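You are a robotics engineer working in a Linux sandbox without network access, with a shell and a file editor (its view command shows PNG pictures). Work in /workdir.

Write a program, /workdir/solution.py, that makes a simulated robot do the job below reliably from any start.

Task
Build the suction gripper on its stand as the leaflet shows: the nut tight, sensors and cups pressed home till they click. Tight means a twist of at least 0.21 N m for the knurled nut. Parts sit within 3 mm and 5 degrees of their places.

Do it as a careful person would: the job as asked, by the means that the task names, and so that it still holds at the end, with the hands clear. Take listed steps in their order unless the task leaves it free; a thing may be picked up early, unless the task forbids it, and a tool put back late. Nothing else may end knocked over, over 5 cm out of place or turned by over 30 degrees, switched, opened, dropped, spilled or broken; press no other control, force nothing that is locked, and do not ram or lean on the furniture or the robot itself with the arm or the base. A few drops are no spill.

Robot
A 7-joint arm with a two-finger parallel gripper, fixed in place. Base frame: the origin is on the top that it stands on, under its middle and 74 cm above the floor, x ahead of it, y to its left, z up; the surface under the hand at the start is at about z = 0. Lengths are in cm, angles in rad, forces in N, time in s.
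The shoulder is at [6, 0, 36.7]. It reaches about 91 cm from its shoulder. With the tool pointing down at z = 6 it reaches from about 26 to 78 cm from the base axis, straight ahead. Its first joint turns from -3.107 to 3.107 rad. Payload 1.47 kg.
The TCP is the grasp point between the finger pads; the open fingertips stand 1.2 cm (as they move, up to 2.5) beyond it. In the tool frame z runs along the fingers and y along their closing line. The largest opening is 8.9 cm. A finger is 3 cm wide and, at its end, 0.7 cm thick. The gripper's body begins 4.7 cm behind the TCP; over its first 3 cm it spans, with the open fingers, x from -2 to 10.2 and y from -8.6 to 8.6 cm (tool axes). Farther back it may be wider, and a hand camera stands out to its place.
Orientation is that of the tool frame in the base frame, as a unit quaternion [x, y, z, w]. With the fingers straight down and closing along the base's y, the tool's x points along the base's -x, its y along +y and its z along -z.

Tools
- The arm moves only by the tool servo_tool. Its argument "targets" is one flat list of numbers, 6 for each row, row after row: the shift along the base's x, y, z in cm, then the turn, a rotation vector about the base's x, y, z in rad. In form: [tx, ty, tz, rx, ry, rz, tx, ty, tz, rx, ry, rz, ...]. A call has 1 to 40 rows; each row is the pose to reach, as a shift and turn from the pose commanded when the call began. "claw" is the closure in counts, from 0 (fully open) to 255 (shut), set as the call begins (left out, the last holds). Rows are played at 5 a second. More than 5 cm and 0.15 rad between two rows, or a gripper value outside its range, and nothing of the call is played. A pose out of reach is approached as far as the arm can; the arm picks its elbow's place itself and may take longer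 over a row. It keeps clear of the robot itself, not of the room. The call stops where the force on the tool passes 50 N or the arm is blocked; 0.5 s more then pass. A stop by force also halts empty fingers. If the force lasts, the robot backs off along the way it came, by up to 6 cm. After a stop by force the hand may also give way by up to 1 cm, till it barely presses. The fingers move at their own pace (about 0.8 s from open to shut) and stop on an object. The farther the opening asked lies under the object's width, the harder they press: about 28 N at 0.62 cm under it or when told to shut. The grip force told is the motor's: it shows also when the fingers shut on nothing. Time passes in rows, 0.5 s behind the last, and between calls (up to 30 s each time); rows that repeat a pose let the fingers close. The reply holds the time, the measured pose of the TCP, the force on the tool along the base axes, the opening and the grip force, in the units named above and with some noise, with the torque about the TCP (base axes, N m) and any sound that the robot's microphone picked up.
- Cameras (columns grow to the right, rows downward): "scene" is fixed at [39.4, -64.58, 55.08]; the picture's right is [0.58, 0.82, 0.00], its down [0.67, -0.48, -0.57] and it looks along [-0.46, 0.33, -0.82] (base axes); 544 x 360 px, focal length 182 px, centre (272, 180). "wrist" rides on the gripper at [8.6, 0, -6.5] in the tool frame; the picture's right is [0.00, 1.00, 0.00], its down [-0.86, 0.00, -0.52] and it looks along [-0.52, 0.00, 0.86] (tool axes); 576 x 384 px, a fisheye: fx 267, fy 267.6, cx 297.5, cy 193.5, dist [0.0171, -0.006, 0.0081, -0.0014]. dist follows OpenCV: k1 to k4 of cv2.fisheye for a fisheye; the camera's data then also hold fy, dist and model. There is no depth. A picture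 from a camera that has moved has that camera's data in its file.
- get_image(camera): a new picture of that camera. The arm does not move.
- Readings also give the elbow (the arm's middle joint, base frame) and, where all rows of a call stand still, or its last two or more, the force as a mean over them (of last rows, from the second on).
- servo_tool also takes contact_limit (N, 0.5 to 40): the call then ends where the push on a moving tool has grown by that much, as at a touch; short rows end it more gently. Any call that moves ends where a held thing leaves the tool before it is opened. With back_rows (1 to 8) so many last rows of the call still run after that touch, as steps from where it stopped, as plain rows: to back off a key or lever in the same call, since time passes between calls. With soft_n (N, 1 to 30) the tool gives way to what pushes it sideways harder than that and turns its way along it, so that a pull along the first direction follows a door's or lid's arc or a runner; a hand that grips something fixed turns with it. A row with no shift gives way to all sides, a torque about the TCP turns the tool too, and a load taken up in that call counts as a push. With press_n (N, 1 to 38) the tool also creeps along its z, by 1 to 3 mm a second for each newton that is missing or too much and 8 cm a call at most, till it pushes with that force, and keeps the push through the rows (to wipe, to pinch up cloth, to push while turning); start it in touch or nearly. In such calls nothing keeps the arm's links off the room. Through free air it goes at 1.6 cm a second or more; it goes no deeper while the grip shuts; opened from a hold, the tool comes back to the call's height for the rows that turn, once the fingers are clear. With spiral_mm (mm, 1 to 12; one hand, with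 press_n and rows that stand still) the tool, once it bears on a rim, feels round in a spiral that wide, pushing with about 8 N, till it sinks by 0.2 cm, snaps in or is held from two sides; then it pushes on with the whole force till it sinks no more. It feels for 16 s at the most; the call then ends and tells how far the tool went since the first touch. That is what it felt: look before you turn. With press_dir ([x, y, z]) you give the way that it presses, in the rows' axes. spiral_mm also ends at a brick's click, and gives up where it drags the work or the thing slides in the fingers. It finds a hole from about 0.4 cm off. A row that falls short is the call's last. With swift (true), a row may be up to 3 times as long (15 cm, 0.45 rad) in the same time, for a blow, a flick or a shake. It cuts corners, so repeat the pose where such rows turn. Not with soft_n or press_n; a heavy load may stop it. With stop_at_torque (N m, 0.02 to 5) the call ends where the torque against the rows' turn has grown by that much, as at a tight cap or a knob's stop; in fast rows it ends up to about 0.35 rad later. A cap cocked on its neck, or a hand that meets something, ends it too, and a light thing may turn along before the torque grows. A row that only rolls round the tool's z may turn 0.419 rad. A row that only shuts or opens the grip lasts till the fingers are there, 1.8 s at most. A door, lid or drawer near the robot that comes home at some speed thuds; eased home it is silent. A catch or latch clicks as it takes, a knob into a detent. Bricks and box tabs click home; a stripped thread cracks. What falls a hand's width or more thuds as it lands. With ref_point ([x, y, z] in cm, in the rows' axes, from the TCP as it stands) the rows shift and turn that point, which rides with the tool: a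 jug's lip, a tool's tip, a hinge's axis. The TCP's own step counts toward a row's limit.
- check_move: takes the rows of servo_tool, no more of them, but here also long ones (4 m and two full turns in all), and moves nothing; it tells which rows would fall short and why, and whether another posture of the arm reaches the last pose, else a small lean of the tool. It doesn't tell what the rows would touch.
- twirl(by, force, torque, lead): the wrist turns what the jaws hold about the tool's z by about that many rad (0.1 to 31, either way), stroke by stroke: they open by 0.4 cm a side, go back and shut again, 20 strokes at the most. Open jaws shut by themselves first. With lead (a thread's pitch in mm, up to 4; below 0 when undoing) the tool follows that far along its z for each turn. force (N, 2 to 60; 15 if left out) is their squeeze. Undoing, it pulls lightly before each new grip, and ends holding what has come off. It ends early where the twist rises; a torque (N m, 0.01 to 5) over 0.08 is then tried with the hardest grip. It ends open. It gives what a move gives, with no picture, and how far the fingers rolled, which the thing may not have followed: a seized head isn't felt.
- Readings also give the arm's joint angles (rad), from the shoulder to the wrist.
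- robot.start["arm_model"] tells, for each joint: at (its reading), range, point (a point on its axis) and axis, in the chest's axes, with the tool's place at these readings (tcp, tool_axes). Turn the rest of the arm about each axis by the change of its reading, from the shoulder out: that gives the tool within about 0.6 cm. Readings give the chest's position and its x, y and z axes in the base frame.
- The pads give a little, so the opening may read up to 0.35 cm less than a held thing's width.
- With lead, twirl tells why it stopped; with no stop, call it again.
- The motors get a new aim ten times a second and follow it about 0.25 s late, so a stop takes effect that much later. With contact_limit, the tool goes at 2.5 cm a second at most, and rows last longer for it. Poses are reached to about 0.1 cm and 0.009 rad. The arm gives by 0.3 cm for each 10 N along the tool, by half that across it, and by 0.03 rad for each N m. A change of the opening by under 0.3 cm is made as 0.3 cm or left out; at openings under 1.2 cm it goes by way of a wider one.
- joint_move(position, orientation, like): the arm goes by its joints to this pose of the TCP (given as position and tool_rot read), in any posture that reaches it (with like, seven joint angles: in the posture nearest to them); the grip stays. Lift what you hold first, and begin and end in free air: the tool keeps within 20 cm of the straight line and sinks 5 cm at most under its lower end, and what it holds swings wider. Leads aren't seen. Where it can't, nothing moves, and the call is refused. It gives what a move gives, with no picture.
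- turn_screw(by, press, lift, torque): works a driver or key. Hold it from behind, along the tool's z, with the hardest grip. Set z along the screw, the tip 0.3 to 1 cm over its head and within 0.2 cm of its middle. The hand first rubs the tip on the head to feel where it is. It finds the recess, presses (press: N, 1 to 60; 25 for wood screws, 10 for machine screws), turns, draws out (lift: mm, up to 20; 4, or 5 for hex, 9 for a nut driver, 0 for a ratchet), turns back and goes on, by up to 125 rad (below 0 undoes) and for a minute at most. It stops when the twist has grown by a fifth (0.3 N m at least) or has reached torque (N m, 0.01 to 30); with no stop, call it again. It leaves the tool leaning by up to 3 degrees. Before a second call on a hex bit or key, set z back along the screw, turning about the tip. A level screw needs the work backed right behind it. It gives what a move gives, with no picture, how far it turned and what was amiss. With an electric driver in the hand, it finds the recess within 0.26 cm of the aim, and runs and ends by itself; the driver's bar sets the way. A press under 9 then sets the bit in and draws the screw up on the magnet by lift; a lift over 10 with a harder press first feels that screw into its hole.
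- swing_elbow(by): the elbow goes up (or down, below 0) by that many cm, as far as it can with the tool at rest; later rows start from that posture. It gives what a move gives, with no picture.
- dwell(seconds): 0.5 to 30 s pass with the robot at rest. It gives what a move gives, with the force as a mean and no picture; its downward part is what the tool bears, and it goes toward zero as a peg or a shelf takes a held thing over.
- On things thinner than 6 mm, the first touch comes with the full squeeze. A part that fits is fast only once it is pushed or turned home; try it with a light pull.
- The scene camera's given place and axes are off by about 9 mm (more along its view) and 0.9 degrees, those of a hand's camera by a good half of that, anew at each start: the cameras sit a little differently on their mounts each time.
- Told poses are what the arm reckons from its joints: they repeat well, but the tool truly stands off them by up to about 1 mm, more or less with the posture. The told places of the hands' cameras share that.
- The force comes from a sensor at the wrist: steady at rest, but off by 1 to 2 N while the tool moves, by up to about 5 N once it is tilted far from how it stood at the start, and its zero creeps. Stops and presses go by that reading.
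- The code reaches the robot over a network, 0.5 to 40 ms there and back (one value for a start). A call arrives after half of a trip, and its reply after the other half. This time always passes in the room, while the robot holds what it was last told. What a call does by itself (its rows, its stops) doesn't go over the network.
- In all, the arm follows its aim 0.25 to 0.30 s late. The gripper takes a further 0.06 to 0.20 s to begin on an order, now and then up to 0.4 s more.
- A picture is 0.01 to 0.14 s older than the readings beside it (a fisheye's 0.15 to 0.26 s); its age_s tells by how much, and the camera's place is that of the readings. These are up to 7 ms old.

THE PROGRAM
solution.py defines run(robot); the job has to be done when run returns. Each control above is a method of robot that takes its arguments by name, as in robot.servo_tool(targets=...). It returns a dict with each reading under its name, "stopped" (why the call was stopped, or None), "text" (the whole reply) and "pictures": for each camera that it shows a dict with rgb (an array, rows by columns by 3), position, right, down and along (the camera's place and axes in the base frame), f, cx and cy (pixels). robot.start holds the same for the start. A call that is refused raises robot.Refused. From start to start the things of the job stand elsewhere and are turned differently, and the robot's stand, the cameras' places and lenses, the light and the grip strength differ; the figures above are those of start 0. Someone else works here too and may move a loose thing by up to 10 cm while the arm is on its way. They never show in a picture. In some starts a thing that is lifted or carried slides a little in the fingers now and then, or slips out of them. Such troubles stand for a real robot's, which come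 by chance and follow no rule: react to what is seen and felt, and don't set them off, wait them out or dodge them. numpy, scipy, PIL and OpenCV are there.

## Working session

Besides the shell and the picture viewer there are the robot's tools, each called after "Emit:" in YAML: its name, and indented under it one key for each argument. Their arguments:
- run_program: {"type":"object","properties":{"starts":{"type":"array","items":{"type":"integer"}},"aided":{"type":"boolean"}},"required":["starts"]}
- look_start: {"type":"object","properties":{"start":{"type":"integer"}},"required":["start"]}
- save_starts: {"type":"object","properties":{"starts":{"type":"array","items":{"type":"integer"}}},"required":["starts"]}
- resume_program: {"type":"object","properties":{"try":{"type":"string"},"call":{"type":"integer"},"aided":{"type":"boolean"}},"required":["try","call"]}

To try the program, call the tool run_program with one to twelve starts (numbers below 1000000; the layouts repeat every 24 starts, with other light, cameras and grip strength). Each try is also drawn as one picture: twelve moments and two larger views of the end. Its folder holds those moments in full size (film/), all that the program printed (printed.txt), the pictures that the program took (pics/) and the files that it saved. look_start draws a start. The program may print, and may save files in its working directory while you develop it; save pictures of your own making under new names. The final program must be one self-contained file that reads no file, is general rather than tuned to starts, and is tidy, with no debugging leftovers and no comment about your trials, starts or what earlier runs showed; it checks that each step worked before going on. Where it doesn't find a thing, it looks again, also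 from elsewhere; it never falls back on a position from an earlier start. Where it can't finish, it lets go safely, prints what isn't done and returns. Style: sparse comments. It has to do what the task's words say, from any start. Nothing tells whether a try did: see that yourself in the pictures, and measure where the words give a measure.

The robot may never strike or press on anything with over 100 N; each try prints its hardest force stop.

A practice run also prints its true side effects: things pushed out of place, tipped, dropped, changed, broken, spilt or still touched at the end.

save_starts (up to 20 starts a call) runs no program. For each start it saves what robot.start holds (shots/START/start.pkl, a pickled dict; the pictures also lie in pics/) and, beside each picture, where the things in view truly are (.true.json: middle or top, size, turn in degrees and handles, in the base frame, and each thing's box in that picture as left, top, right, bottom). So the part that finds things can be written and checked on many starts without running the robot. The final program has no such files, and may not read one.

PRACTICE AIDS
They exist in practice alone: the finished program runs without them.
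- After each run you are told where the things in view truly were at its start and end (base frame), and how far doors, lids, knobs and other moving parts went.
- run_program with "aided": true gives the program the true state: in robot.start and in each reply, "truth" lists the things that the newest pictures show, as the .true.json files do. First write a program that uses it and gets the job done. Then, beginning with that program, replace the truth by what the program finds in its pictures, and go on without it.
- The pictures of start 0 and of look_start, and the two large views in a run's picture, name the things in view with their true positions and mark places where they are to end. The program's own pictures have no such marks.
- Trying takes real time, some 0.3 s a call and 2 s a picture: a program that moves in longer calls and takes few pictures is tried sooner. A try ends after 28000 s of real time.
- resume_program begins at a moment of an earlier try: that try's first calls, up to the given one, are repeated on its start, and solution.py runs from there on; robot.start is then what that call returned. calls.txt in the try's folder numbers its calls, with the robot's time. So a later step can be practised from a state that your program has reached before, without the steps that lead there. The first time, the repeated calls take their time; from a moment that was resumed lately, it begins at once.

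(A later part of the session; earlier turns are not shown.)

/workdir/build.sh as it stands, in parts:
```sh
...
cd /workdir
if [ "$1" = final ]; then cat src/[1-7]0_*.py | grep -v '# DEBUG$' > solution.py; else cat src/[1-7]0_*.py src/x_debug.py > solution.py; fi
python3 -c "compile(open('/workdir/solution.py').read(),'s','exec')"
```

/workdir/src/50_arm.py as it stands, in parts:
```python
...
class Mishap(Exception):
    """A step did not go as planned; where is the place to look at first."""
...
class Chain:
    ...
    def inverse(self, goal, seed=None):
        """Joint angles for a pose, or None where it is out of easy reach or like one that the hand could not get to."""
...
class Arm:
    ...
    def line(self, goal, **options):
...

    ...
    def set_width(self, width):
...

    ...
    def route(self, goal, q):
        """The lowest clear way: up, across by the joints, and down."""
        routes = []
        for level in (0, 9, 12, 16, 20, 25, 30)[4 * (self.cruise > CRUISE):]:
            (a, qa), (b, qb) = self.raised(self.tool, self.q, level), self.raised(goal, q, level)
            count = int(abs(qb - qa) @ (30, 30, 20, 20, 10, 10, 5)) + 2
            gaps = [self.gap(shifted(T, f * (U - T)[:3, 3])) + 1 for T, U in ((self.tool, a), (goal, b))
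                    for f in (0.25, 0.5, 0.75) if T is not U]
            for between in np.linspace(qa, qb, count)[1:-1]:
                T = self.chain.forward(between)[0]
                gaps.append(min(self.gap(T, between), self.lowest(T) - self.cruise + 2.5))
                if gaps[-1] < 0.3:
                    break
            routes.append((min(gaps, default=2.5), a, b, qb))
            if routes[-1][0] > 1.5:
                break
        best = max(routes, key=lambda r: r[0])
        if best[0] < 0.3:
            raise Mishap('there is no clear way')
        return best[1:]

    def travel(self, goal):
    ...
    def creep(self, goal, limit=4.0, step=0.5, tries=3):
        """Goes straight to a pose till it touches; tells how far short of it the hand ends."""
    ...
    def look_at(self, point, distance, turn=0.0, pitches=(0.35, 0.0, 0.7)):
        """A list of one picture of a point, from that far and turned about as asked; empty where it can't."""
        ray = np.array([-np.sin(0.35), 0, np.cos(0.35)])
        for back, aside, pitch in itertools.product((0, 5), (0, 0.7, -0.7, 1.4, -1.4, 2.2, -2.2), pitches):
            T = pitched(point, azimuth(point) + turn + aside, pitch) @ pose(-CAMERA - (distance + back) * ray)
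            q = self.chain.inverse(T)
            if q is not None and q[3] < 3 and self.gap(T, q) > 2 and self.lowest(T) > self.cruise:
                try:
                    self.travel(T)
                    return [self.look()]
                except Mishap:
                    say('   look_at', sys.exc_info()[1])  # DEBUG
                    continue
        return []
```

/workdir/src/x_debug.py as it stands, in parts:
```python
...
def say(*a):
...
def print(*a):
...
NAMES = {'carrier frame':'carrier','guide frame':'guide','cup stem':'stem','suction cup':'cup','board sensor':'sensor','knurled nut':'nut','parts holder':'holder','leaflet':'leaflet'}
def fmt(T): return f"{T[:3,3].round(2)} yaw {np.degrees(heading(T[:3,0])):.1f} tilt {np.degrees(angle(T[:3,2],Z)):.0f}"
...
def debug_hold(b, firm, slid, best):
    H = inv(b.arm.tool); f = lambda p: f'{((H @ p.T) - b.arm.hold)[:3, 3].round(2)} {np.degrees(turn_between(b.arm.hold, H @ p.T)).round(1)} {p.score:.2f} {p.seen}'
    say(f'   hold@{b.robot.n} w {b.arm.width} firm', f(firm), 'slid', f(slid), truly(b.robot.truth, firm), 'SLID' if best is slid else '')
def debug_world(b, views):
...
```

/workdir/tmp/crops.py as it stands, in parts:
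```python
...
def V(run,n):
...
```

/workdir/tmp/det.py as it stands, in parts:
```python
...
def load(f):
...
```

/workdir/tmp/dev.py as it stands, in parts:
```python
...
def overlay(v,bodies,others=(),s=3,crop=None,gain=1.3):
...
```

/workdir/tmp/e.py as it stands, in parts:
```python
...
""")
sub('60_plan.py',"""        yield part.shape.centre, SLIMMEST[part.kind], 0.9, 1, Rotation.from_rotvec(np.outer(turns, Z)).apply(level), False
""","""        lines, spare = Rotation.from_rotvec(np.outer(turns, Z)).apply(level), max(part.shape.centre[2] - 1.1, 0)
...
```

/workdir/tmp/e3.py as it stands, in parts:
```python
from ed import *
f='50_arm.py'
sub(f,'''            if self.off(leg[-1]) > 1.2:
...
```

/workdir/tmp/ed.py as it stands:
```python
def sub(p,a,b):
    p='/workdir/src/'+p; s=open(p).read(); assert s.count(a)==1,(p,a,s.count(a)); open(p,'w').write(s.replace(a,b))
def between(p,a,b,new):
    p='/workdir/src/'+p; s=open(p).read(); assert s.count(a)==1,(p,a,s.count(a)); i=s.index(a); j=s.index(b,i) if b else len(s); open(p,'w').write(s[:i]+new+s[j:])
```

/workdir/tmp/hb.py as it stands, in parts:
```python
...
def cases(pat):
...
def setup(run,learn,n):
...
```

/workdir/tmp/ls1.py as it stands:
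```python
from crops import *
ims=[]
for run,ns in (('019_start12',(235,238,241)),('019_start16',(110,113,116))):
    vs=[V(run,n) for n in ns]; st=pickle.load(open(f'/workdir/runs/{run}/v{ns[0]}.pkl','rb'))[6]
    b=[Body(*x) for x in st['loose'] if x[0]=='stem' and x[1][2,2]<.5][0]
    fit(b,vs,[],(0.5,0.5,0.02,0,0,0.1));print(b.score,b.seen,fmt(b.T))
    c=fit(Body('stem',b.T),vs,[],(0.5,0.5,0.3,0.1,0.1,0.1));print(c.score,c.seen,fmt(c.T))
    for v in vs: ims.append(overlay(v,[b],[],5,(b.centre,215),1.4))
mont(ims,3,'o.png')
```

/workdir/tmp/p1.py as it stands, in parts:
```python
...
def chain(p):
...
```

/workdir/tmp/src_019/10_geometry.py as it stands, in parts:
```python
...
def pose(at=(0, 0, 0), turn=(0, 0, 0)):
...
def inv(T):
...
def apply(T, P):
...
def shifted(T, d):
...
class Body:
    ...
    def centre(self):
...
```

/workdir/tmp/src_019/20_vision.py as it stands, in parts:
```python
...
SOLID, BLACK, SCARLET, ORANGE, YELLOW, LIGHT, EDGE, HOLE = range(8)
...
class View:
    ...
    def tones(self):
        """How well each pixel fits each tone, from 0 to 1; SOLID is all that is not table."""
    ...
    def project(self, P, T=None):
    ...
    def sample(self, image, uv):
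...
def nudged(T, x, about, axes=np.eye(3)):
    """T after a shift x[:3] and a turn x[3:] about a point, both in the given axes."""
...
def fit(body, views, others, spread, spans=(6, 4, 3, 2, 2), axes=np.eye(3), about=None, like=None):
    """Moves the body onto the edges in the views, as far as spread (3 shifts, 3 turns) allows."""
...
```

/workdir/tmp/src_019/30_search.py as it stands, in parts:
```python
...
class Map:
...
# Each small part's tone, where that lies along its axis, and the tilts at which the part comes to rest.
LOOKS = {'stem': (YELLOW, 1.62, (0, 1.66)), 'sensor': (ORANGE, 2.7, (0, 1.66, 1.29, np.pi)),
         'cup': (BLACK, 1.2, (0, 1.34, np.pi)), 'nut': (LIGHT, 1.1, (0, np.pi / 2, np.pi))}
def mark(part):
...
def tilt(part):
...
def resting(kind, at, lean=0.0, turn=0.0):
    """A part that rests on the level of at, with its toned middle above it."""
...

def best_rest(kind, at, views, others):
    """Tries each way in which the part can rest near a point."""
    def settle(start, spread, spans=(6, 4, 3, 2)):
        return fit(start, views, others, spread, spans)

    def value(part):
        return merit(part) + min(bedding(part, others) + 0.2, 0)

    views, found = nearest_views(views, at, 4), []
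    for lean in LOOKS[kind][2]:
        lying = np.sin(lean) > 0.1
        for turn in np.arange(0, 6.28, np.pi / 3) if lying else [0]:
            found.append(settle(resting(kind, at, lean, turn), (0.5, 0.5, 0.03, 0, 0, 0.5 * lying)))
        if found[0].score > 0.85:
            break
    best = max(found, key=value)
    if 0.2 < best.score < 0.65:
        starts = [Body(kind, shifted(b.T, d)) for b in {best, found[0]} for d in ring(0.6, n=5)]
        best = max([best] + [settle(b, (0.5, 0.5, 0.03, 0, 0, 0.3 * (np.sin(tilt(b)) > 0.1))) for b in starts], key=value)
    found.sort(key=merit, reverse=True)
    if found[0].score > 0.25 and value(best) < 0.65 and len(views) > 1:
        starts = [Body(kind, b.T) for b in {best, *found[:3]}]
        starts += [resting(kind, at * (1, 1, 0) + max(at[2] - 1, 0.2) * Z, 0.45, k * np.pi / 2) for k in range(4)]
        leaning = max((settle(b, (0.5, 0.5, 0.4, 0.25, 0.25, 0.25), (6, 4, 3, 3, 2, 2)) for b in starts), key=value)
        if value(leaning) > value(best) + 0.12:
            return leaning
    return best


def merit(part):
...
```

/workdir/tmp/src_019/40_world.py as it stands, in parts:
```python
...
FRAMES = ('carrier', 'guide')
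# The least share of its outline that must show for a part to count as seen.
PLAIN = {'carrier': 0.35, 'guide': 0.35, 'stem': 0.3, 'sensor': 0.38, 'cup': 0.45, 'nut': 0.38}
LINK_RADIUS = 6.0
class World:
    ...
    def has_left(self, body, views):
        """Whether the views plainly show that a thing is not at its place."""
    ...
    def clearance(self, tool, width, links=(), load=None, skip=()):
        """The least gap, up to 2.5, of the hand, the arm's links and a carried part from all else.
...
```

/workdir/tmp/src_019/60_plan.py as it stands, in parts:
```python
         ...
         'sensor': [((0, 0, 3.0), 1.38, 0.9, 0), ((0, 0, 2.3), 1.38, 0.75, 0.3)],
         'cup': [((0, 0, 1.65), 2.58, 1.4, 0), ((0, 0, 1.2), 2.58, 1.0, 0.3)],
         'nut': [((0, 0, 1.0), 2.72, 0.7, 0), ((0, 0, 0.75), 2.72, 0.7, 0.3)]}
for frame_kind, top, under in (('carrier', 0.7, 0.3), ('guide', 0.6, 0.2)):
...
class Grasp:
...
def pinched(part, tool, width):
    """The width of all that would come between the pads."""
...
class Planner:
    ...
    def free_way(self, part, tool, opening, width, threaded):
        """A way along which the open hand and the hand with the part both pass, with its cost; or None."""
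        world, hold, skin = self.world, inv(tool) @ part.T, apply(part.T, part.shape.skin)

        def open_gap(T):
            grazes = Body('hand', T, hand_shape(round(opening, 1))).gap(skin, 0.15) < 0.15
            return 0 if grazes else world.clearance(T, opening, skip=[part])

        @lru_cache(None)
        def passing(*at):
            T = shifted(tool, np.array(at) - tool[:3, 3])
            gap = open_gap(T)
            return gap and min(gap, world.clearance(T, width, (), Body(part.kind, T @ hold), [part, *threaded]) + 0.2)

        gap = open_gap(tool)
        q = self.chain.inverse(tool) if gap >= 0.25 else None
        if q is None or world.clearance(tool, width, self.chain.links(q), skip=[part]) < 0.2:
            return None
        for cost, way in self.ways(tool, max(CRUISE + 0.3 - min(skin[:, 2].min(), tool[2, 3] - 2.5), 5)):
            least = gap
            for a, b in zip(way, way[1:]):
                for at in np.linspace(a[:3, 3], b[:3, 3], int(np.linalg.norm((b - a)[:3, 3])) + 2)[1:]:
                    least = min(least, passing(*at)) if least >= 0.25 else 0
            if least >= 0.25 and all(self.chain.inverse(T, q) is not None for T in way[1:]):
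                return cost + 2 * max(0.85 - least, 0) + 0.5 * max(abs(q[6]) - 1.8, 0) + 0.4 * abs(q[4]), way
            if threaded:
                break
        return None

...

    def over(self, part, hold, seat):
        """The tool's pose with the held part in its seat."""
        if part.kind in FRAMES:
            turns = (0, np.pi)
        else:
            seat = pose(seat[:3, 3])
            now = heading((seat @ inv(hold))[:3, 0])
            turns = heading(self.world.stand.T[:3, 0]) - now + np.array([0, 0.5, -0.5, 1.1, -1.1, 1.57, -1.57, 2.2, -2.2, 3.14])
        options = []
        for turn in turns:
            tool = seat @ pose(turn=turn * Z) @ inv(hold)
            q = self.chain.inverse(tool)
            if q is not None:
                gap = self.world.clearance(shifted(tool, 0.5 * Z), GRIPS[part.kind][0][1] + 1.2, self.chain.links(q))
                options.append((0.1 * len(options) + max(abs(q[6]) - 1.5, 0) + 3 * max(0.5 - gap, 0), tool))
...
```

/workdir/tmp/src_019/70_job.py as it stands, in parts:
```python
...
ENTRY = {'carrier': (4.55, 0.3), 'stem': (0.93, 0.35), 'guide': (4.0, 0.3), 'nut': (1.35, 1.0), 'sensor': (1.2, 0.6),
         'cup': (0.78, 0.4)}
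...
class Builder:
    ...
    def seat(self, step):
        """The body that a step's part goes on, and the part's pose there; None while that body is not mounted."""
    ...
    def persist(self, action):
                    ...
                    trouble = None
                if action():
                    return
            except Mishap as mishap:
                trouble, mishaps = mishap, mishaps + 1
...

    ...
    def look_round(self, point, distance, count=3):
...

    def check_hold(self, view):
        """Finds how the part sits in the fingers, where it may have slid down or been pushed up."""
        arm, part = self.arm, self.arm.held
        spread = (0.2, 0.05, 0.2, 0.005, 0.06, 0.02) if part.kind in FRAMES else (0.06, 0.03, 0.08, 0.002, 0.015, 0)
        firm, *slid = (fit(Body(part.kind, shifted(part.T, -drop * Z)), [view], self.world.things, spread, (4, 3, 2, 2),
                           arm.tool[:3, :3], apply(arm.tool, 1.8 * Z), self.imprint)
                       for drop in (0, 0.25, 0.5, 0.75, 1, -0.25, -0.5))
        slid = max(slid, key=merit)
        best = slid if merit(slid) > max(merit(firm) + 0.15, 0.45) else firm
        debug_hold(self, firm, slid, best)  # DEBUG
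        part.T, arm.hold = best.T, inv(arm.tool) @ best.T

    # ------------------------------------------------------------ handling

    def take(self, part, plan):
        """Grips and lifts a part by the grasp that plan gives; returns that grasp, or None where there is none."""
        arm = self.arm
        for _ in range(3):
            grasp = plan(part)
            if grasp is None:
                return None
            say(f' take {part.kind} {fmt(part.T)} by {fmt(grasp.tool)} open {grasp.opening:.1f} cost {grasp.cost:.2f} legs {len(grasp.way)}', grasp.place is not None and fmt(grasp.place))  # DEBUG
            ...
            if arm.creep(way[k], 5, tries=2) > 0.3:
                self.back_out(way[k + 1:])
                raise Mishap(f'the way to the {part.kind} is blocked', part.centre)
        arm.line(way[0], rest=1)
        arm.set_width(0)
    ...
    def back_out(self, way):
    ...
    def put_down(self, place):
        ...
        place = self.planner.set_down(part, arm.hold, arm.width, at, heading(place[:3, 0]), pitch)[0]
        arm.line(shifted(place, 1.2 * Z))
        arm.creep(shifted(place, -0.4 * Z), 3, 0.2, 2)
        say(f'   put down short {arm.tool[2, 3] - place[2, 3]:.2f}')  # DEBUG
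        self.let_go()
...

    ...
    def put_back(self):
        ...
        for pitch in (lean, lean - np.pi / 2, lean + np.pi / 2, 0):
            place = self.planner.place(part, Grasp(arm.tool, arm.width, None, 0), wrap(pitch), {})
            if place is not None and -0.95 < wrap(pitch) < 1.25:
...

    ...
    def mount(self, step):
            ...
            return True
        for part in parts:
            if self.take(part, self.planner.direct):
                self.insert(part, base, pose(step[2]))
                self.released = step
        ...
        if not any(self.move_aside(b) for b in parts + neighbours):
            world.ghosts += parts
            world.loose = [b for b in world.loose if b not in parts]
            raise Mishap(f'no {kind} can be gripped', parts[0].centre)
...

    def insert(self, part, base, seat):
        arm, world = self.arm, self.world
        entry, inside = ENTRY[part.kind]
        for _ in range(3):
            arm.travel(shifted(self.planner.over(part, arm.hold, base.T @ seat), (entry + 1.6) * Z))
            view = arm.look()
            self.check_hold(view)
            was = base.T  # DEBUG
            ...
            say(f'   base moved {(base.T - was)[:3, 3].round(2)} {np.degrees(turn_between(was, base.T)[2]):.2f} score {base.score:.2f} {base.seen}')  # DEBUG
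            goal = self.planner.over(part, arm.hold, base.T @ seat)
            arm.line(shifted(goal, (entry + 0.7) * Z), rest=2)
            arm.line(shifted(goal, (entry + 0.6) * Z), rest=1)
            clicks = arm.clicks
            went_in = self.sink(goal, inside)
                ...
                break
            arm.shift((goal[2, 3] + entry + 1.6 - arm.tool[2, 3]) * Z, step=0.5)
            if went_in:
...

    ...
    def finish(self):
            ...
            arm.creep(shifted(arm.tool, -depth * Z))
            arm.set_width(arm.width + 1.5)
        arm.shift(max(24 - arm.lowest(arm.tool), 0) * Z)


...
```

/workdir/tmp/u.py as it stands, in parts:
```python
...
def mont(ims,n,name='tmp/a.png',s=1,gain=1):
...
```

```bash
cd /workdir/tmp && export OMP_NUM_THREADS=1 OPENBLAS_NUM_THREADS=1 && cat > e30.py <<'E'
from ed import *
sub('50_arm.py','''        best = max(routes, key=lambda r: r[0])
        if best[0] < 0.3:
            raise Mishap('there is no clear way')
''','''        best = max(routes, key=lambda r: r[0])
        if best[0] < 0.3:
            self.chain.barred.append(goal)
            raise Mishap('there is no clear way')
''')
sub('50_arm.py','''                    say('   look_at', sys.exc_info()[1])  # DEBUG
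                    continue
''','''                    say('   look_at', sys.exc_info()[1])  # DEBUG
                    continue
''')
sub('60_plan.py',"""((0, 0, 1.2), 2.58, 1.0, 0.3)],""","""((0, 0, 1.2), 2.58, 1.0, 0.3), ((0, 0, 1.9), 2.58, 0.7, 0.4)],""")
sub('60_plan.py',"""((0, 0, 0.75), 2.72, 0.7, 0.3)]}""","""((0, 0, 0.75), 2.72, 0.7, 0.3), ((0, 0, 1.2), 2.72, 0.45, 0.6)]}""")
sub('60_plan.py','''            q = self.chain.inverse(tool)
            if q is not None:
                gap = self.world.clearance(shifted(tool, 0.5 * Z)''','''            q = self.chain.inverse(tool)
            if q is not None and self.chain.inverse(shifted(tool, hover * Z), q) is not None:
                gap = self.world.clearance(shifted(tool, 0.5 * Z)''')
sub('60_plan.py','''    def over(self, part, hold, seat):
        """The tool's pose with the held part in its seat."""''','''    def over(self, part, hold, seat, hover):
        """The tool's pose with the held part in its seat, to be reached from a height above."""''')
sub('70_job.py','''        entry, inside = ENTRY[part.kind]
        for _ in range(3):
            arm.travel(shifted(self.planner.over(part, arm.hold, base.T @ seat), (entry + 1.6) * Z))
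''','''        entry, inside = ENTRY[part.kind]
        hover = entry + 1.6
        for _ in range(3):
            arm.travel(shifted(self.planner.over(part, arm.hold, base.T @ seat, hover), hover * Z))
''')
sub('70_job.py','''            goal = self.planner.over(part, arm.hold, base.T @ seat)
''','''            goal = self.planner.over(part, arm.hold, base.T @ seat, hover)
''')
sub('70_job.py','''(goal[2, 3] + entry + 1.6 - arm.tool[2, 3])''','''(goal[2, 3] + hover - arm.tool[2, 3])''')
sub('70_job.py','''                self.back_out(way[k + 1:])
                raise Mishap(f'the way to''','''                self.back_out(way[k + 1:])
                arm.chain.barred.append(way[0])
                raise Mishap(f'the way to''')
sub('70_job.py','''                if action():
                    return
            except''','''                through = action()
                self.arm.chain.barred.clear()
                if through:
                    return
            except''')
sub('70_job.py','''            world.ghosts += parts
''','''            self.arm.chain.barred.clear()
            world.ghosts += parts
''')
sub('70_job.py','''Grasp(arm.tool, arm.width, None, 0)''','''Grasp(arm.tool, pinched(part, arm.tool, arm.width), None, 0)''')
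sub('70_job.py','''            arm.set_width(arm.width + 1.5)
''','''            arm.set_width(arm.width + 3)
''')
E
python3 e30.py && cd .. && ./build.sh dev && cd tmp && cat crops.py | head -30 && python3 c21.py
```

```text
from det import *
def V(run,n):
    p=pickle.load(open(f'/workdir/runs/{run}/v{n}.pkl','rb')); v=View(*p[:5]); v.n=n; v.truth=p[5]; return v
def allv(run,a=0,b=9999):
    ns=sorted(int(f.split('/v')[-1][:-4]) for f in glob.glob(f'/workdir/runs/{run}/v*.pkl'))
    return [V(run,n) for n in ns if a<=n<=b]
def crop(v,c,r=3.2,size=200,gain=1.3):
    c=np.asarray(c,float);q=v.project(c);s=size/2/(r*267/np.linalg.norm(c-v.eye))
    M=np.array([[s,0,size/2-s*q[0]],[0,s,size/2-s*q[1]]]);im=np.clip(cv2.warpAffine(v.rgb,M,(size,size),flags=cv2.INTER_CUBIC)*gain,0,255).astype(np.uint8)
    cv2.putText(im,f'{getattr(v,"n","")} d{np.linalg.norm(c-v.eye):.0f}',(3,12),0,.4,(255,255,0),1);return im
if __name__=='__main__':
    ims=[]
    for run,a,b,c,g in (('017_start6',0,55,(43.4,22.3,2.1),2),('017_start10',0,80,(57.6,-10.1,2.1),2),('017_start6',0,81,(65.7,22.9,2.4),1),('017_start4',248,300,(61.8,14.9,2.4),1)):
        vs=allv(run,a,b);vs=nearest_views(vs,np.array(c),6);ims+=[crop(v,c,gain=g) for v in vs]
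    mont(ims,6,'/workdir/tmp/o.png')
[ 6.90840364 -2.64538546  1.11183856]
None 0.2509462833404541
(np.float64(0.8509286340523282), '[39.54 30.8   3.71] yaw 42.6 tilt 180', 4.08) 4.2757368087768555
[ 6.91 -2.65  2.75] yaw 177.6 tilt 180 0.47 [np.float64(-0.33), np.float64(-0.39)]
[ 6.91 -2.65  2.75] yaw -167.4 tilt 180 0.43 [np.float64(-0.33), np.float64(-0.39)]
[ 6.91 -2.65  2.75] yaw -152.4 tilt 180 0.39 [np.float64(-0.33), np.float64(-0.39)]
[ 6.91 -2.65  2.75] yaw -137.4 tilt 180 0.35 [np.float64(-0.33), np.float64(-0.39)]
[ 6.91 -2.65  2.75] yaw -122.4 tilt 180 0.31 [np.float64(-0.33), np.float64(-0.39)]
[ 6.91 -2.65  2.75] yaw -107.4 tilt 180 0.27 [np.float64(-0.33), np.float64(-0.39)]
[ 6.91 -2.65  2.75] yaw -92.4 tilt 180 0.24 [np.float64(-0.33), np.float64(-0.39)]
[ 6.91 -2.65  2.75] yaw -77.4 tilt 180 0.2 [np.float64(-0.33), np.float64(-0.39)]
[ 6.91 -2.65  2.75] yaw -62.4 tilt 180 0.16 [np.float64(-0.33), np.float64(-0.39)]
[ 6.91 -2.65  2.75] yaw -47.4 tilt 180 0.12 [np.float64(-0.33), np.float64(-0.39)]
[ 6.91 -2.65  2.75] yaw -32.4 tilt 180 0.08 [np.float64(-0.33), np.float64(-0.39)]
[ 6.91 -2.65  2.75] yaw -17.4 tilt 180 0.04 [np.float64(-0.33), np.float64(-0.39)]
[ 6.91 -2.65  2.75] yaw -2.4 tilt 180 0.0 [np.float64(-0.33), np.float64(-0.39)]
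[ 6.91 -2.65  2.75] yaw 12.6 tilt 180 0.04 [np.float64(-0.33), np.float64(-0.39)]
[ 6.91 -2.65  2.75] yaw 27.6 tilt 180 0.08 [np.float64(-0.33), np.float64(-0.39)]
[ 6.91 -2.65  2.75] yaw 42.6 tilt 180 0.12 [np.float64(-0.33), np.float64(-0.39)]
[ 6.91 -2.65  2.75] yaw 57.6 tilt 180 0.16 [np.float64(-0.33), np.float64(-0.39)]
[ 6.91 -2.65  2.75] yaw 72.6 tilt 180 0.2 [np.float64(-0.33), np.float64(-0.39)]
[ 6.91 -2.65  2.75] yaw 87.6 tilt 180 0.24 [np.float64(-0.33), np.float64(-0.39)]
[ 6.91 -2.65  2.75] yaw 102.6 tilt 180 0.27 [np.float64(-0.33), np.float64(-0.39)]
[ 6.91 -2.65  2.75] yaw 117.6 tilt 180 0.31 [np.float64(-0.33), np.float64(-0.39)]
[ 6.91 -2.65  2.75] yaw 132.6 tilt 180 0.35 [np.float64(-0.33), np.float64(-0.39)]
[ 6.91 -2.65  2.75] yaw 147.6 tilt 180 0.39 [np.float64(-0.33), np.float64(-0.39)]
[ 6.91 -2.65  2.75] yaw 162.6 tilt 180 0.43 [np.float64(-0.33), np.float64(-0.39)]
```

```bash
cd /workdir/tmp && cat dev.py | head -60; cat hb.py hb_eval.py; cat bench.py
```

```text
import sys,glob,pickle,json,time
sys.path.insert(0,'/workdir/tmp')
from u import mont,save
for _f in sorted(glob.glob('/workdir/src/[1-8]*.py')): exec(compile(open(_f).read(),_f,'exec'))
MOUNT0=from_axes([8.6,0,-6.5],[0,1,0],[-.518,0,.855])
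def oldview(f,mount=None,width=8.9):
    c=pickle.load(open(f,'rb'))['pictures']['wrist'];T=from_axes(c['position'],c['right'],c['along'])
    return View(c,T@inv(MOUNT0),width,mount)
def overlay(v,bodies,others=(),s=3,crop=None,gain=1.3):
    im=cv2.resize(np.clip(v.rgb*gain,0,255).astype(np.uint8),None,fx=s,fy=s,interpolation=cv2.INTER_CUBIC)
    for b in bodies:
        m=Match(v,b,list(others))
        if not len(m.P): continue
        m.search(2)
        for q,o,w in zip(v.project(apply(b.T,m.P)),m.offset,m.weight):
            q=(q+.5)*s-.5
            cv2.circle(im,(int(round(q[0])),int(round(q[1]))),1,(0,255,0) if abs(o)<.8 and w>.5 else (255,0,255),-1)
    if crop is not None:
        c,r=crop;q=(v.project(np.asarray(c,float))+.5)*s
        im=cv2.getRectSubPix(im,(2*r,2*r),(float(q[0]),float(q[1])))
    return im
def dims(items):
    """items: list of (body, views, others); joint LSQ over face offsets and per-body planar poses"""
    sh=items[0][0].shape;ns=len(sh.mid);nm=len(sh.marks);rows=[];rs=[];ws=[];nb=len(items)
    N=ns*6+nm*2+3*nb
    for k,(b,views,others) in enumerate(items):
      for m in matches([b],views,others):
        m.search(3);r=m.misses(b.T);P=m.P.copy();G=[]
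        for a in np.eye(3):
            m.P=P+1e-3*a;G.append((m.misses(b.T)-r)/1e-3)
        G=np.array(G).T;d=abs(sh.distances(P));d+=(sh.material[None]!=m.material[:,None])*9
        for n,(p,g) in enumerate(zip(P,G)):
            J=np.zeros(N);mk=[j for j,(x,y,z,rr,_) in enumerate(sh.marks) if abs(np.linalg.norm(p-(x,y,z))-rr)<1e-4 and abs(p[2]-z)<1e-4]
            if mk:
                j=mk[0];J[ns*6+2*j]=g@unit(p-sh.marks[j][:3]);J[ns*6+2*j+1]=g[2]
            else:
                i=d[n].argmin();q=p-sh.mid[i];h=sh.half[i];f=(q[2]/h[2]+1)/2
                if sh.round[i]:
                    e=g@unit(q*[1,1,0])
                    if sh.slope[i]: J[i*6]=e*(1-f);J[i*6+1]=e*f
                    else: J[i*6]=e
                else:
                    for a in (0,1):
                        if abs(abs(q[a])-h[a])<1e-4:
                            if abs(sh.mid[i][a])<1e-6: J[i*6+2*a]=g[a]*np.sign(q[a])
                            else: J[i*6+2*a+int(q[a]>0)]=g[a]
                J[i*6+4]=g[2]*(1-f)*(sh.mid[i][2]-h[2]>.01);J[i*6+5]=g[2]*f
            gw=b.T[:3,:3]@g;J[N-3*k-3:N-3*k]=gw[0],gw[1],g@np.cross(Z,p)
            rows.append(J);rs.append(r[n]);ws.append(m.weight[n])
    J=np.array(rows);r=np.array(rs);w0=np.array(ws);x=np.zeros(N)
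    for sc in (2,2,1,1,.7,.7,.7):
        w=w0/(1+((r+J@x)/sc)**2)**2;H=J.T@(w[:,None]*J)+np.eye(N)*10;x=-np.linalg.solve(H,J.T@(w*r))
    sd=np.sqrt(np.diag(np.linalg.inv(H)))
    f=lambda v,j: f'{v+x[j]:.2f}' + ('' if sd[j]<.03 else '?' if sd[j]<.08 else '??')
    for i in range(ns):
        c,h=sh.mid[i],sh.half[i];j=i*6
        if sh.round[i]: s='r '+(f(h[0]-sh.slope[i]*h[2],j)+' '+f(h[0]+sh.slope[i]*h[2],j+1) if sh.slope[i] else f(h[0],j))
        else: s=' '.join('xy'[a]+' '+(f(h[a],j+2*a) if abs(c[a])<1e-6 else f(c[a]-h[a],j+2*a)+'..'+f(c[a]+h[a],j+2*a+1)) for a in (0,1))
        print('  ',s,'z',f(c[2]-h[2],j+4),f(c[2]+h[2],j+5))
    for j,mk in enumerate(sh.marks): print('   mark r',f(mk[3],ns*6+2*j),'z',f(mk[2],ns*6+2*j+1),end=';')
from crops import *
import re
from types import SimpleNamespace as NS
def cases(pat):
    for f in sorted(glob.glob(f'/workdir/runs/{pat}/log.txt')):
        run=f.split('/')[-2];learn=None
        for l in open(f):
            if l.startswith(' take'): learn=None
            m=re.search(r'learn@(\d+)',l)
            if m: learn=int(m.group(1))
            m=re.search(r'hold@(\d+)',l)
            if m: yield run,learn,int(m.group(1))
def st(run,n): return pickle.load(open(f'/workdir/runs/{run}/v{n}.pkl','rb'))
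def things(s):
    B=lambda x:x and Body(*x)
    return [b for b in [B(s['stand']),B(s['holder']),B(s['leaflet'])]+[B(x) for x in s['loose']]+[B(x) for x in s['mounted'].values()] if b]
def setup(run,learn,n):
    imprint=None;p=st(run,n);part=Body(*p[6]['held'])
    if learn:
        q=st(run,learn);v=View(*q[:5]);b=Body(*q[6]['held']);th=things(q[6])
        level=from_axes(0*Z,np.cross(q[1][:3,1],Z),Z)[:3,:3]
        fit(b,[v],th,(0.1,0.1,0.02,0.002,0.005,0),(4,3,2,2),level)
        if b.seen*b.score>6: imprint=Match(v,b,th);imprint.search(3)
        part.T=p[1]@inv(q[1])@b.T
    return part,View(*p[:5]),things(p[6]),imprint,p[1],p[5]
if __name__=='__main__':
  out=[]
  for run,learn,n in cases(sys.argv[1]):
    part,view,th,imprint,tool,truth=setup(run,learn,n)
    c=[t for t in truth if NAMES.get(t['name'])==part.kind]
    if not c: continue
    t=min(c,key=lambda t:np.linalg.norm(part.centre-t['centre']))
    spread=(0.2,0.05,0.2,0.005,0.06,0.02) if part.kind in FRAMES else (0.06,0.03,0.08,0.002,0.03,0)
    res=[]
    for drop in np.arange(-0.5,1.8,0.25):
        for sw in (0,-.14,.14) if part.kind not in FRAMES else (0,):
            T=shifted(nudged(part.T,np.r_[0,0,0,0,sw,0],apply(tool,1.8*Z),tool[:3,:3]),-drop*Z)
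            b=fit(Body(part.kind,T),[view],th,spread,(4,3,2,2),tool[:3,:3],apply(tool,1.8*Z),imprint)
            res.append((drop,sw,b.score,b.seen,*(b.centre-part.centre),np.degrees(tilt(b))))
    out.append(dict(run=run,n=n,kind=part.kind,imp=imprint is not None and float(imprint.weight.sum()),true=np.array(t['centre'])-part.centre,ttilt=t['tilt'],tilt=np.degrees(tilt(part)),res=np.array(res),width=view.hand and st(run,n)[2]))
  pickle.dump(out,open(sys.argv[2],'wb'))
import pickle,numpy as np,glob
np.set_printoptions(suppress=True,linewidth=200,precision=2)
D=sum((pickle.load(open(f,'rb')) for f in glob.glob('hb[0-9].pkl')),[])
print(len(D))
for kind in ('stem','sensor','nut','cup','carrier','guide'):
    print('==',kind)
    for d in D:
        if d['kind']!=kind: continue
        r=d['res'];mer=r[:,2]*r[:,3]/(r[:,3]+5);f=np.flatnonzero((r[:,0]==0)&(r[:,1]==0))[0]
        far=np.linalg.norm(r[:,4:7]-r[f,4:7],axis=1)+abs(r[:,7]-r[f,7])/20>.3
        k=np.where(far,mer,-1).argmax()
        moved=abs(d['true'][2])>.25 or abs(d['ttilt']-d['tilt'])>5
        if moved or mer[f]<.42 or mer[k]>mer[f]-.05:
            print(d['run'][4:],d['n'],'imp',round(d['imp'],1),'w',d['width'],'true',d['true'].round(1),d['ttilt'],round(d['tilt']),'firm',mer[f].round(2),int(r[f,3]),'alt',mer[k].round(2),r[k,4:7].round(2),r[k,7].round(),'MOVED' if moved else '')
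from det import *
from multiprocessing import Pool
import io,contextlib
def prep(f):
    run=f.rsplit('/',1)[0];views,th=load(f);v0,_=load(run+'/survey0.pkl')
    import os
    c=run+'/bench.pkl'
    if not os.path.exists(c):
        w=World();w.stand=find_stand(v0[:2]);mount=calibrate([w.stand],v0,w.things,np.eye(4));w.find_bounds(v0);w.find_frames(v0);mount=calibrate([w.stand]+w.loose,v0,w.things,mount)
        pickle.dump((w.stand.T,mount),open(c,'wb'))
    S,mount=pickle.load(open(c,'rb'))
    for v in views: v.T=v.told@mount
    w=World();w.stand=Body('stand',S)
    if not f.endswith('y0.pkl'):
        last=pickle.load(open(f,'rb'))[1][-130:];th=[t for t in th if any(t['centre']==o['centre'] for o in last)]
    fr={'stand':S}
    for kind,base,seat in STEPS:
        b=Body(kind,fr[base]@pose(seat));fr[kind]=b.T
        m=[t for t in th if KIND.get(t['name'])==kind and np.linalg.norm(b.centre-t['centre'])<.7]
        if m: w.mounted[(kind,base,seat)]=b;th=[t for t in th if t not in m]
    return w,views,th
def one(f):
  o=io.StringIO()
  with contextlib.redirect_stdout(o):
    t0=time.time();w,views,th=prep(f);w.find_bounds(views);w.find_frames(views);w.find_small(views)
    if any(map(w.lacking,COUNTS)): w.find_small(views,11)
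    used=set();lo={};hi={}
    for b in w.loose+[b for b in getattr(w,'tried',[]) if b not in w.loose]:
        c=[(np.linalg.norm(b.centre-t['centre']),i) for i,t in enumerate(th) if KIND.get(t['name'])==b.kind];d,i=min(c) if c else (99,0)
        ok=d<.6 and abs(np.degrees(tilt(b))-th[i]['tilt'])<20;tr=w.trust(b)
        if b in w.loose and ok: used.add(i);lo[b.kind]=min(lo.get(b.kind,9),tr)
        if d>1.5 and w.fits(b): hi[b.kind]=max(hi.get(b.kind,0),tr)
        if (b in w.loose and not ok) or (b not in w.loose and d<1.5 and i not in used): print('  ','*' if b in w.loose else ' ',b.kind,b.centre.round(1),'tilt',round(np.degrees(tilt(b))),'score',round(b.score,2),b.seen,'trust',round(tr,2),'err',round(d,2),th[i]['tilt'] if d<2 else '',w.fits(b))
    for i,t in enumerate(th):
        if i not in used and KIND.get(t['name']) in COUNTS: print('   MISSED',t['name'],t['centre'],t['tilt'])
  return f"{f.split('runs/')[1]} {time.time()-t0:.0f}s "+' '.join(f'{k} {lo.get(k,np.nan):.2f}/{hi.get(k,0):.2f}' for k in COUNTS if k in lo or k in hi)+'\n'+o.getvalue()
if __name__=='__main__':
    cv2.setNumThreads(1)
    with Pool(2) as p:
        for r in p.imap(one,sys.argv[1:]): print(r,end='',flush=True)
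```

```bash
cd /workdir/tmp && export OMP_NUM_THREADS=1 OPENBLAS_NUM_THREADS=1 && python3 ls1.py
```

```text
0.4046868404241707 272 [ -6.57 -43.04   0.96] yaw 110.2 tilt 95
0.440250915176077 275 [ -6.55 -43.02   0.73] yaw 108.8 tilt 94
0.317737345157191 271 [49.77 16.54  0.93] yaw 80.3 tilt 95
0.3190712874909036 271 [49.74 16.55  1.02] yaw 78.5 tilt 96
```

View /workdir/tmp/o.png

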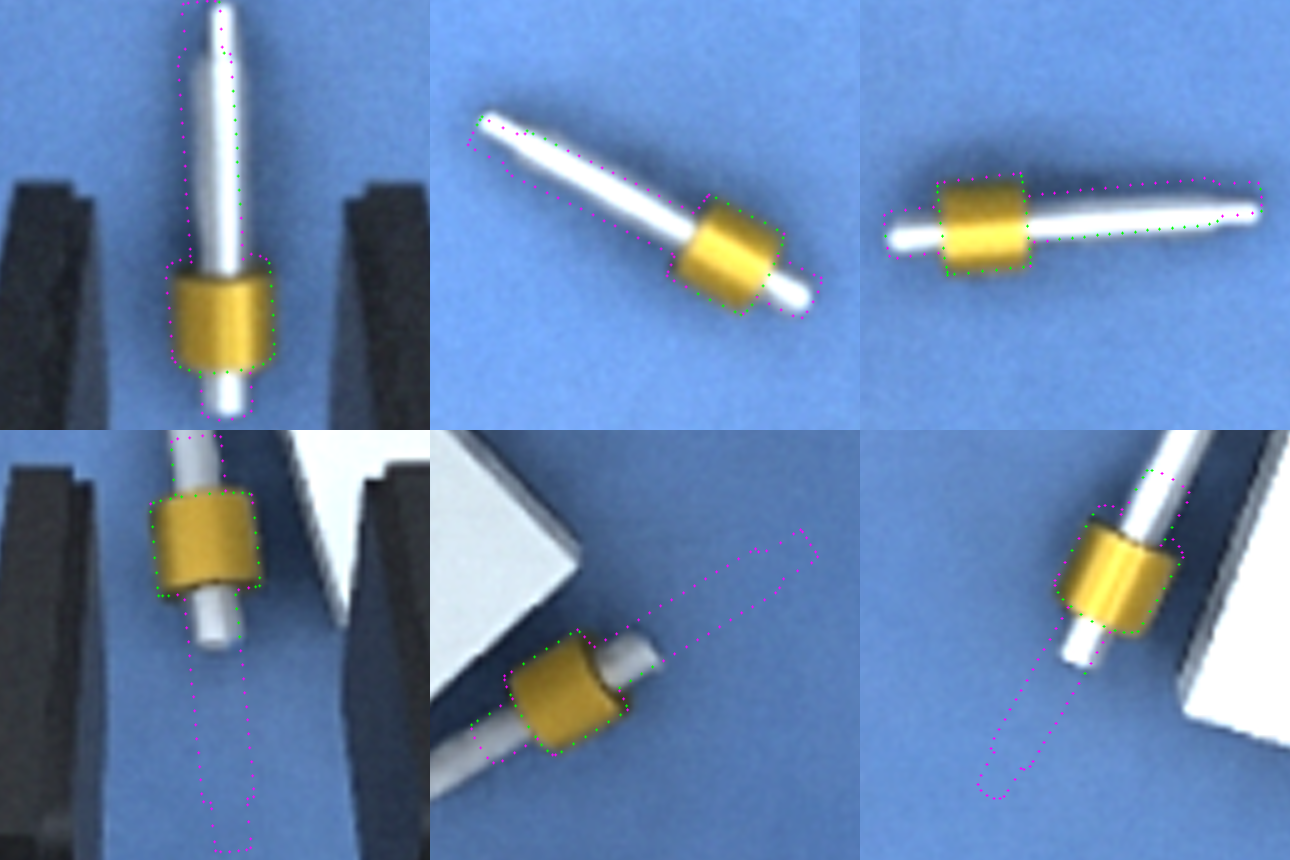

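```bash
cd /workdir/tmp && export OMP_NUM_THREADS=1 OPENBLAS_NUM_THREADS=1 && cat > e31.py <<'E'
from ed import *
sub('30_search.py','''def best_rest(kind, at, views, others):
''','''def shaft_turns(at, views):
    """The two likeliest headings of a lying stem's shaft, from its collar."""
    turns = np.arange(120) * np.pi / 60
    strips = [(x, y, 0.7 - 0.11 * x) for y in (0, -0.8, 0.8) for x in np.arange(1.2, 4.5, 0.3)]
    P = at + np.array([apply(pose(turn=turn * Z), strips) for turn in turns])
    tone = sum((view.sample(view.tones[SOLID], view.project(P)) for view in views), 0 * P[..., 0])
    ridge = ndimage.gaussian_filter1d(tone.reshape(len(turns), 3, -1).mean(2) @ (1, -0.5, -0.5), 1, mode='wrap')
    peaks = np.where(ridge == ndimage.maximum_filter1d(ridge, 15, mode='wrap'), ridge, -9)
    return turns[np.argsort(-peaks)[:2]]


def best_rest(kind, at, views, others):
''')
sub('30_search.py','''        if found[0].score > 0.85:
            break
''','''        for turn in shaft_turns(at, views) if lying and kind == 'stem' else ():
            found.append(settle(resting(kind, at, lean, turn), (0.3, 0.3, 0.03, 0, 0, 0.02)))
        if found[0].score > 0.85:
            break
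''')
sub('30_search.py',"(YELLOW, 1.62, (0, 1.66))","(YELLOW, 1.62, (0, 1.69))")
E
python3 e31.py && cat > ls2.py <<'E'
from crops import *
ims=[]
for run,ns in (('019_start12',(235,238,241)),('019_start16',(110,113,116))):
    vs=[V(run,n) for n in ns]; st=pickle.load(open(f'/workdir/runs/{run}/v{ns[0]}.pkl','rb'))[6]
    b=[Body(*x) for x in st['loose'] if x[0]=='stem' and x[1][2,2]<.5][0]
    at=mark(b)*(1,1,0)
    print(np.degrees(shaft_turns(at,vs)), [t for t in vs[0].truth if t['name']=='cup stem' and t['tilt']>45])
    for t in shaft_turns(at,vs):
      for sp in (.005,.02,.1):
        c=fit(resting('stem',at,1.69,t),vs,[],(.3,.3,.03,0,0,sp),(6,4,3,2));print('  ',sp,round(c.score,2),c.seen,fmt(c.T),c.centre.round(2))
    b=best_rest('stem',at,vs,[Body(*st['holder'])]);print(b.score,b.seen,fmt(b.T),b.centre)
    for v in vs: ims.append(overlay(v,[b],[],5,(b.centre,215),1.4))
mont(ims,3,'o.png')
E
python3 ls2.py
```

```text
[255.  75.] [{'name': 'cup stem', 'centre': [-7.5, -46.1, 0.7], 'size': [1.6, 1.6, 6.3], 'yaw': 166.0, 'tilt': 97, 'foot_top_z': [-0.6, 2.0]}]
   0.005 0.38 273 [ -6.44 -43.05   1.  ] yaw 75.2 tilt 97 [ -7.24 -46.06   0.63]
   0.02 0.39 272 [ -6.5  -43.04   1.01] yaw 76.3 tilt 97 [ -7.24 -46.07   0.64]
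   0.1 0.39 272 [ -6.53 -43.03   1.01] yaw 76.8 tilt 97 [ -7.24 -46.07   0.63]
   0.005 0.28 268 [ -7.39 -46.29   1.03] yaw -105.0 tilt 97 [ -6.59 -43.28   0.65]
   0.02 0.27 268 [ -7.39 -46.29   1.03] yaw -105.2 tilt 97 [ -6.58 -43.28   0.65]
   0.1 0.26 268 [ -7.34 -46.31   1.02] yaw -103.4 tilt 97 [ -6.61 -43.28   0.65]
0.3869802551741239 272 [ -6.5  -43.04   1.01] yaw 76.3 tilt 97 [ -7.23647912 -46.06607473   0.63579459]
[ 84. 261.] [{'name': 'cup stem', 'centre': [49.5, 16.2, 0.7], 'size': [1.6, 1.6, 6.3], 'yaw': -174.0, 'tilt': 97, 'foot_top_z': [-0.8, 2.1]}]
   0.005 0.54 271 [49.33 13.24  1.03] yaw -96.2 tilt 97 [49.67 16.34  0.66]
   0.02 0.55 271 [49.29 13.23  1.02] yaw -97.0 tilt 97 [49.67 16.33  0.65]
   0.1 0.55 271 [49.28 13.23  1.02] yaw -97.3 tilt 97 [49.68 16.33  0.64]
   0.005 0.32 273 [49.74 16.55  1.03] yaw 81.0 tilt 97 [49.26 13.47  0.66]
   0.02 0.32 273 [49.75 16.55  1.03] yaw 81.0 tilt 97 [49.26 13.47  0.66]
   0.1 0.32 273 [49.75 16.55  1.03] yaw 81.0 tilt 97 [49.26 13.47  0.66]
0.5454404809744967 271 [49.29 13.23  1.02] yaw -97.0 tilt 97 [49.6730247  16.32645077  0.64680296]
```

View /workdir/tmp/o.png

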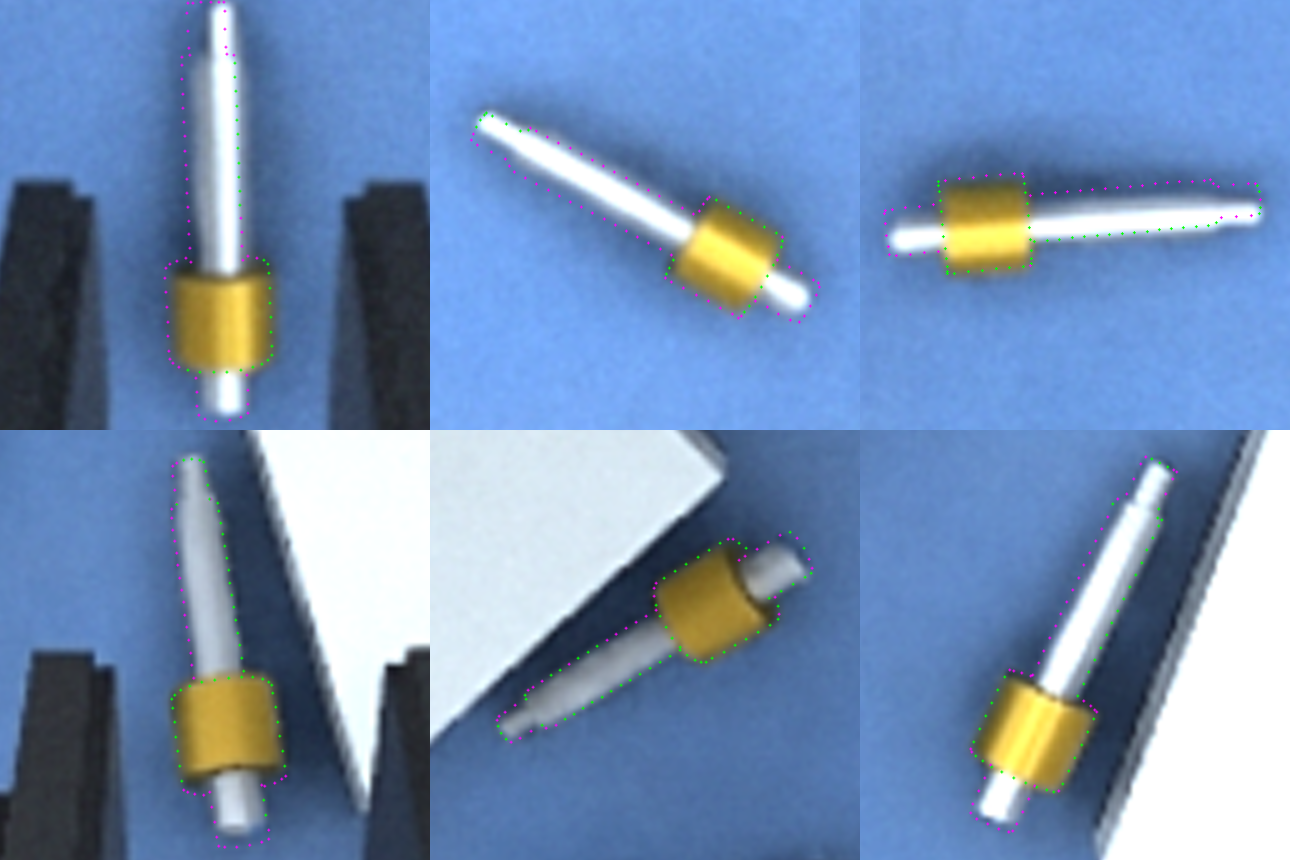

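```bash
cd /workdir/tmp && export OMP_NUM_THREADS=1 OPENBLAS_NUM_THREADS=1 && cat > e32.py <<'E'
from ed import *
sub('40_world.py',"'stem': 0.3,","'stem': 0.27,")
between('70_job.py','    def check_hold(self, view):','    # ------------------------------------------------------------ handling','''    def check_hold(self, view):
        """Finds how the part sits in the fingers, where it may have slid down, been pushed up or swung."""
        arm, part = self.arm, self.arm.held
        axes, pads = arm.tool[:3, :3], apply(arm.tool, 1.8 * Z)
        spread = (0.2, 0.05, 0.2, 0.005, 0.06, 0.02) if part.kind in FRAMES else (0.06, 0.03, 0.08, 0.002, 0.015, 0)

        def fitted(drop, swing):
            T = shifted(nudged(part.T, np.r_[0 * Z, swing * Y], pads, axes), -drop * Z)
            return fit(Body(part.kind, T), [view], self.world.things, spread, (4, 3, 2, 2), axes, pads, self.imprint)

        best = firm = slid = fitted(0, 0)
        if merit(firm) < 0.75:
            swings = (0, 0.07, -0.07, 0.14, -0.14) if self.imprint and part.kind in ('stem', 'sensor') else (0,)
            drops = np.arange(-0.5, 1.1 if part.kind in FRAMES else 1.8, 0.25)
            slid = max((fitted(drop, swing) for drop in drops for swing in swings), key=merit)
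            if merit(slid) > max(merit(firm) + 0.15, 0.38 if self.imprint and firm.seen else 0.45):
                best = slid
        debug_hold(self, firm, slid, best)  # DEBUG
        part.T, arm.hold = best.T, inv(arm.tool) @ best.T

''')
sub('x_debug.py',"'SLID' if best is slid else ''","'SLID' if best is not firm else ''")
sub('70_job.py','''        arm.line(shifted(place, 1.2 * Z))
        arm.creep(shifted(place, -0.4 * Z), 3, 0.2, 2)
''','''        arm.line(shifted(place, 2.2 * Z))
        arm.creep(shifted(place, -0.4 * Z), 3, 0.2, 2)
''')
sub('70_job.py','''        hover = entry + 1.6
''','''        hover = entry + 2.0
''')
sub('70_job.py','''            arm.line(shifted(goal, (entry + 0.7) * Z), rest=2)
            arm.line(shifted(goal, (entry + 0.6) * Z), rest=1)
''','''            if arm.creep(shifted(goal, (entry + 0.7) * Z), 4, 0.3) < 0.3:
                arm.line(shifted(goal, (entry + 0.6) * Z), rest=2)
''')
sub('70_job.py','''        for part in parts:
            if self.take(part, self.planner.direct):
''','''        if kind == 'guide':
            self.check_stems(base)
        for part in parts:
            if self.take(part, self.planner.direct):
''')
sub('70_job.py','''    def insert(self, part, base, seat):
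''','''    def check_stems(self, carrier):
        """Makes sure that all stems still stand in their holes before the guide goes over them."""
        views = self.look_round(carrier.centre, 24, 2)
        if any(b.kind == 'stem' and self.world.has_left(b, views) for b in self.world.mounted.values()):
            raise Mishap('a stem has left its hole', carrier.centre)

    def insert(self, part, base, seat):
''')
E
python3 e32.py && cd .. && ./build.sh dev && cd tmp && cat > hb3.py <<'E'
from hb import *
from types import SimpleNamespace as NS
import time
tot=0;n_=0
for pat in sys.argv[1:]:
  for run,learn,n in cases(pat):
    part,view,th,imprint,tool,truth=setup(run,learn,n)
    c=[t for t in truth if NAMES.get(t['name'])==part.kind]
    if not c: continue
    t=min(c,key=lambda t:np.linalg.norm(part.centre-t['centre']))
    b=NS(arm=NS(held=part,tool=tool,hold=inv(tool)@part.T),world=NS(things=th),imprint=imprint)
    got=[]
    globals()['debug_hold']=None
    Builder.check_hold.__globals__['debug_hold']=lambda s,f,sl,be: got.extend((f,sl,be))
    before=part.centre;t0=time.time();Builder.check_hold(b,view);dt=time.time()-t0;tot+=dt;n_+=1
    err=part.centre-t['centre']
    if got[2] is not got[0] or abs(err[2])>.3 or abs(np.degrees(tilt(part))-t['tilt'])>5:
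        print(run,n,part.kind,'SLID' if got[2] is not got[0] else '    ','true move',(t['centre']-before).round(1),'err',err.round(1),'tilt',round(np.degrees(tilt(part))),t['tilt'],round(merit(got[0]),2),round(merit(got[1]),2),f'{dt:.1f}s')
print(tot/n_,n_)
E
(python3 hb3.py '019_start1[2-7]' > h1.txt & python3 hb3.py '019_start1[89]' '019_start2*' > h2.txt; wait); cat h1.txt h2.txt
```

```text
019_start12 66 cup      true move [ 0.2 -0.   0.2] err [-0.2  0.  -0.1] tilt 0 6 0.16 0.21 0.4s
019_start12 138 stem SLID true move [-0.2 -0.3 -1.4] err [0.2 0.4 0.2] tilt 5 7 0.09 0.41 0.2s
019_start12 148 stem SLID true move [-0.1 -0.2  0.3] err [ 0.1  0.2 -0.2] tilt 9 10 0.4 0.63 0.2s
019_start12 229 stem      true move [-0.1 -0.3 -0.1] err [ 0.   0.2 -0. ] tilt 91 97 0.31 0.34 0.2s
019_start12 662 cup      true move [-0.1  0.1  0.3] err [ 0.1  0.  -0.1] tilt 0 12 0.65 0.68 0.0s
019_start12 681 cup      true move [-0.2 -0.   0.2] err [ 0.1  0.1 -0.1] tilt 0 7 0.39 0.45 0.1s
019_start12 704 cup SLID true move [-0.1  0.1  0.6] err [ 0.1 -0.   0. ] tilt 0 9 0.0 0.58 0.1s
019_start12 723 cup      true move [-0.1  0.   0.1] err [ 0.  0. -0.] tilt 0 6 0.61 0.61 0.1s
019_start12 747 cup SLID true move [-0.2  0.1  0.3] err [ 0.2 -0.1  0. ] tilt 0 10 0.01 0.54 0.0s
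019_start12 918 cup      true move [-0.1  0.1  0.1] err [ 0.1 -0.  -0. ] tilt 0 6 0.77 0.77 0.0s
019_start12 937 cup      true move [-0.1 -0.4  4.9] err [ 0.1  0.4 -5. ] tilt 0 9 0.07 0.11 0.0s
019_start15 528 cup      true move [-0.   0.2  0.2] err [ 0.  -0.2 -0.1] tilt 0 8 0.43 0.43 0.0s
019_start15 549 cup      true move [-0.   0.2  0.2] err [ 0.  -0.2 -0.2] tilt 0 8 0.44 0.45 0.0s
019_start15 683 cup      true move [ 0.2 -0.   3.3] err [-0.2  0.  -3.2] tilt 0 0 0.02 0.18 0.0s
019_start15 708 cup      true move [ 0.2 -0.   3.3] err [-0.2  0.  -3.3] tilt 0 3 0.01 0.1 0.0s
019_start17 453 cup      true move [-0.   0.2  1.1] err [ 0.1 -0.2 -1.2] tilt 1 15 0.13 0.13 0.0s
0.07939153861999512 125
019_start20 125 stem SLID true move [0.2 0.  0. ] err [-0.2 -0.  -0.3] tilt 0 0 0.0 0.52 0.2s
0.09561800479888916 100
```

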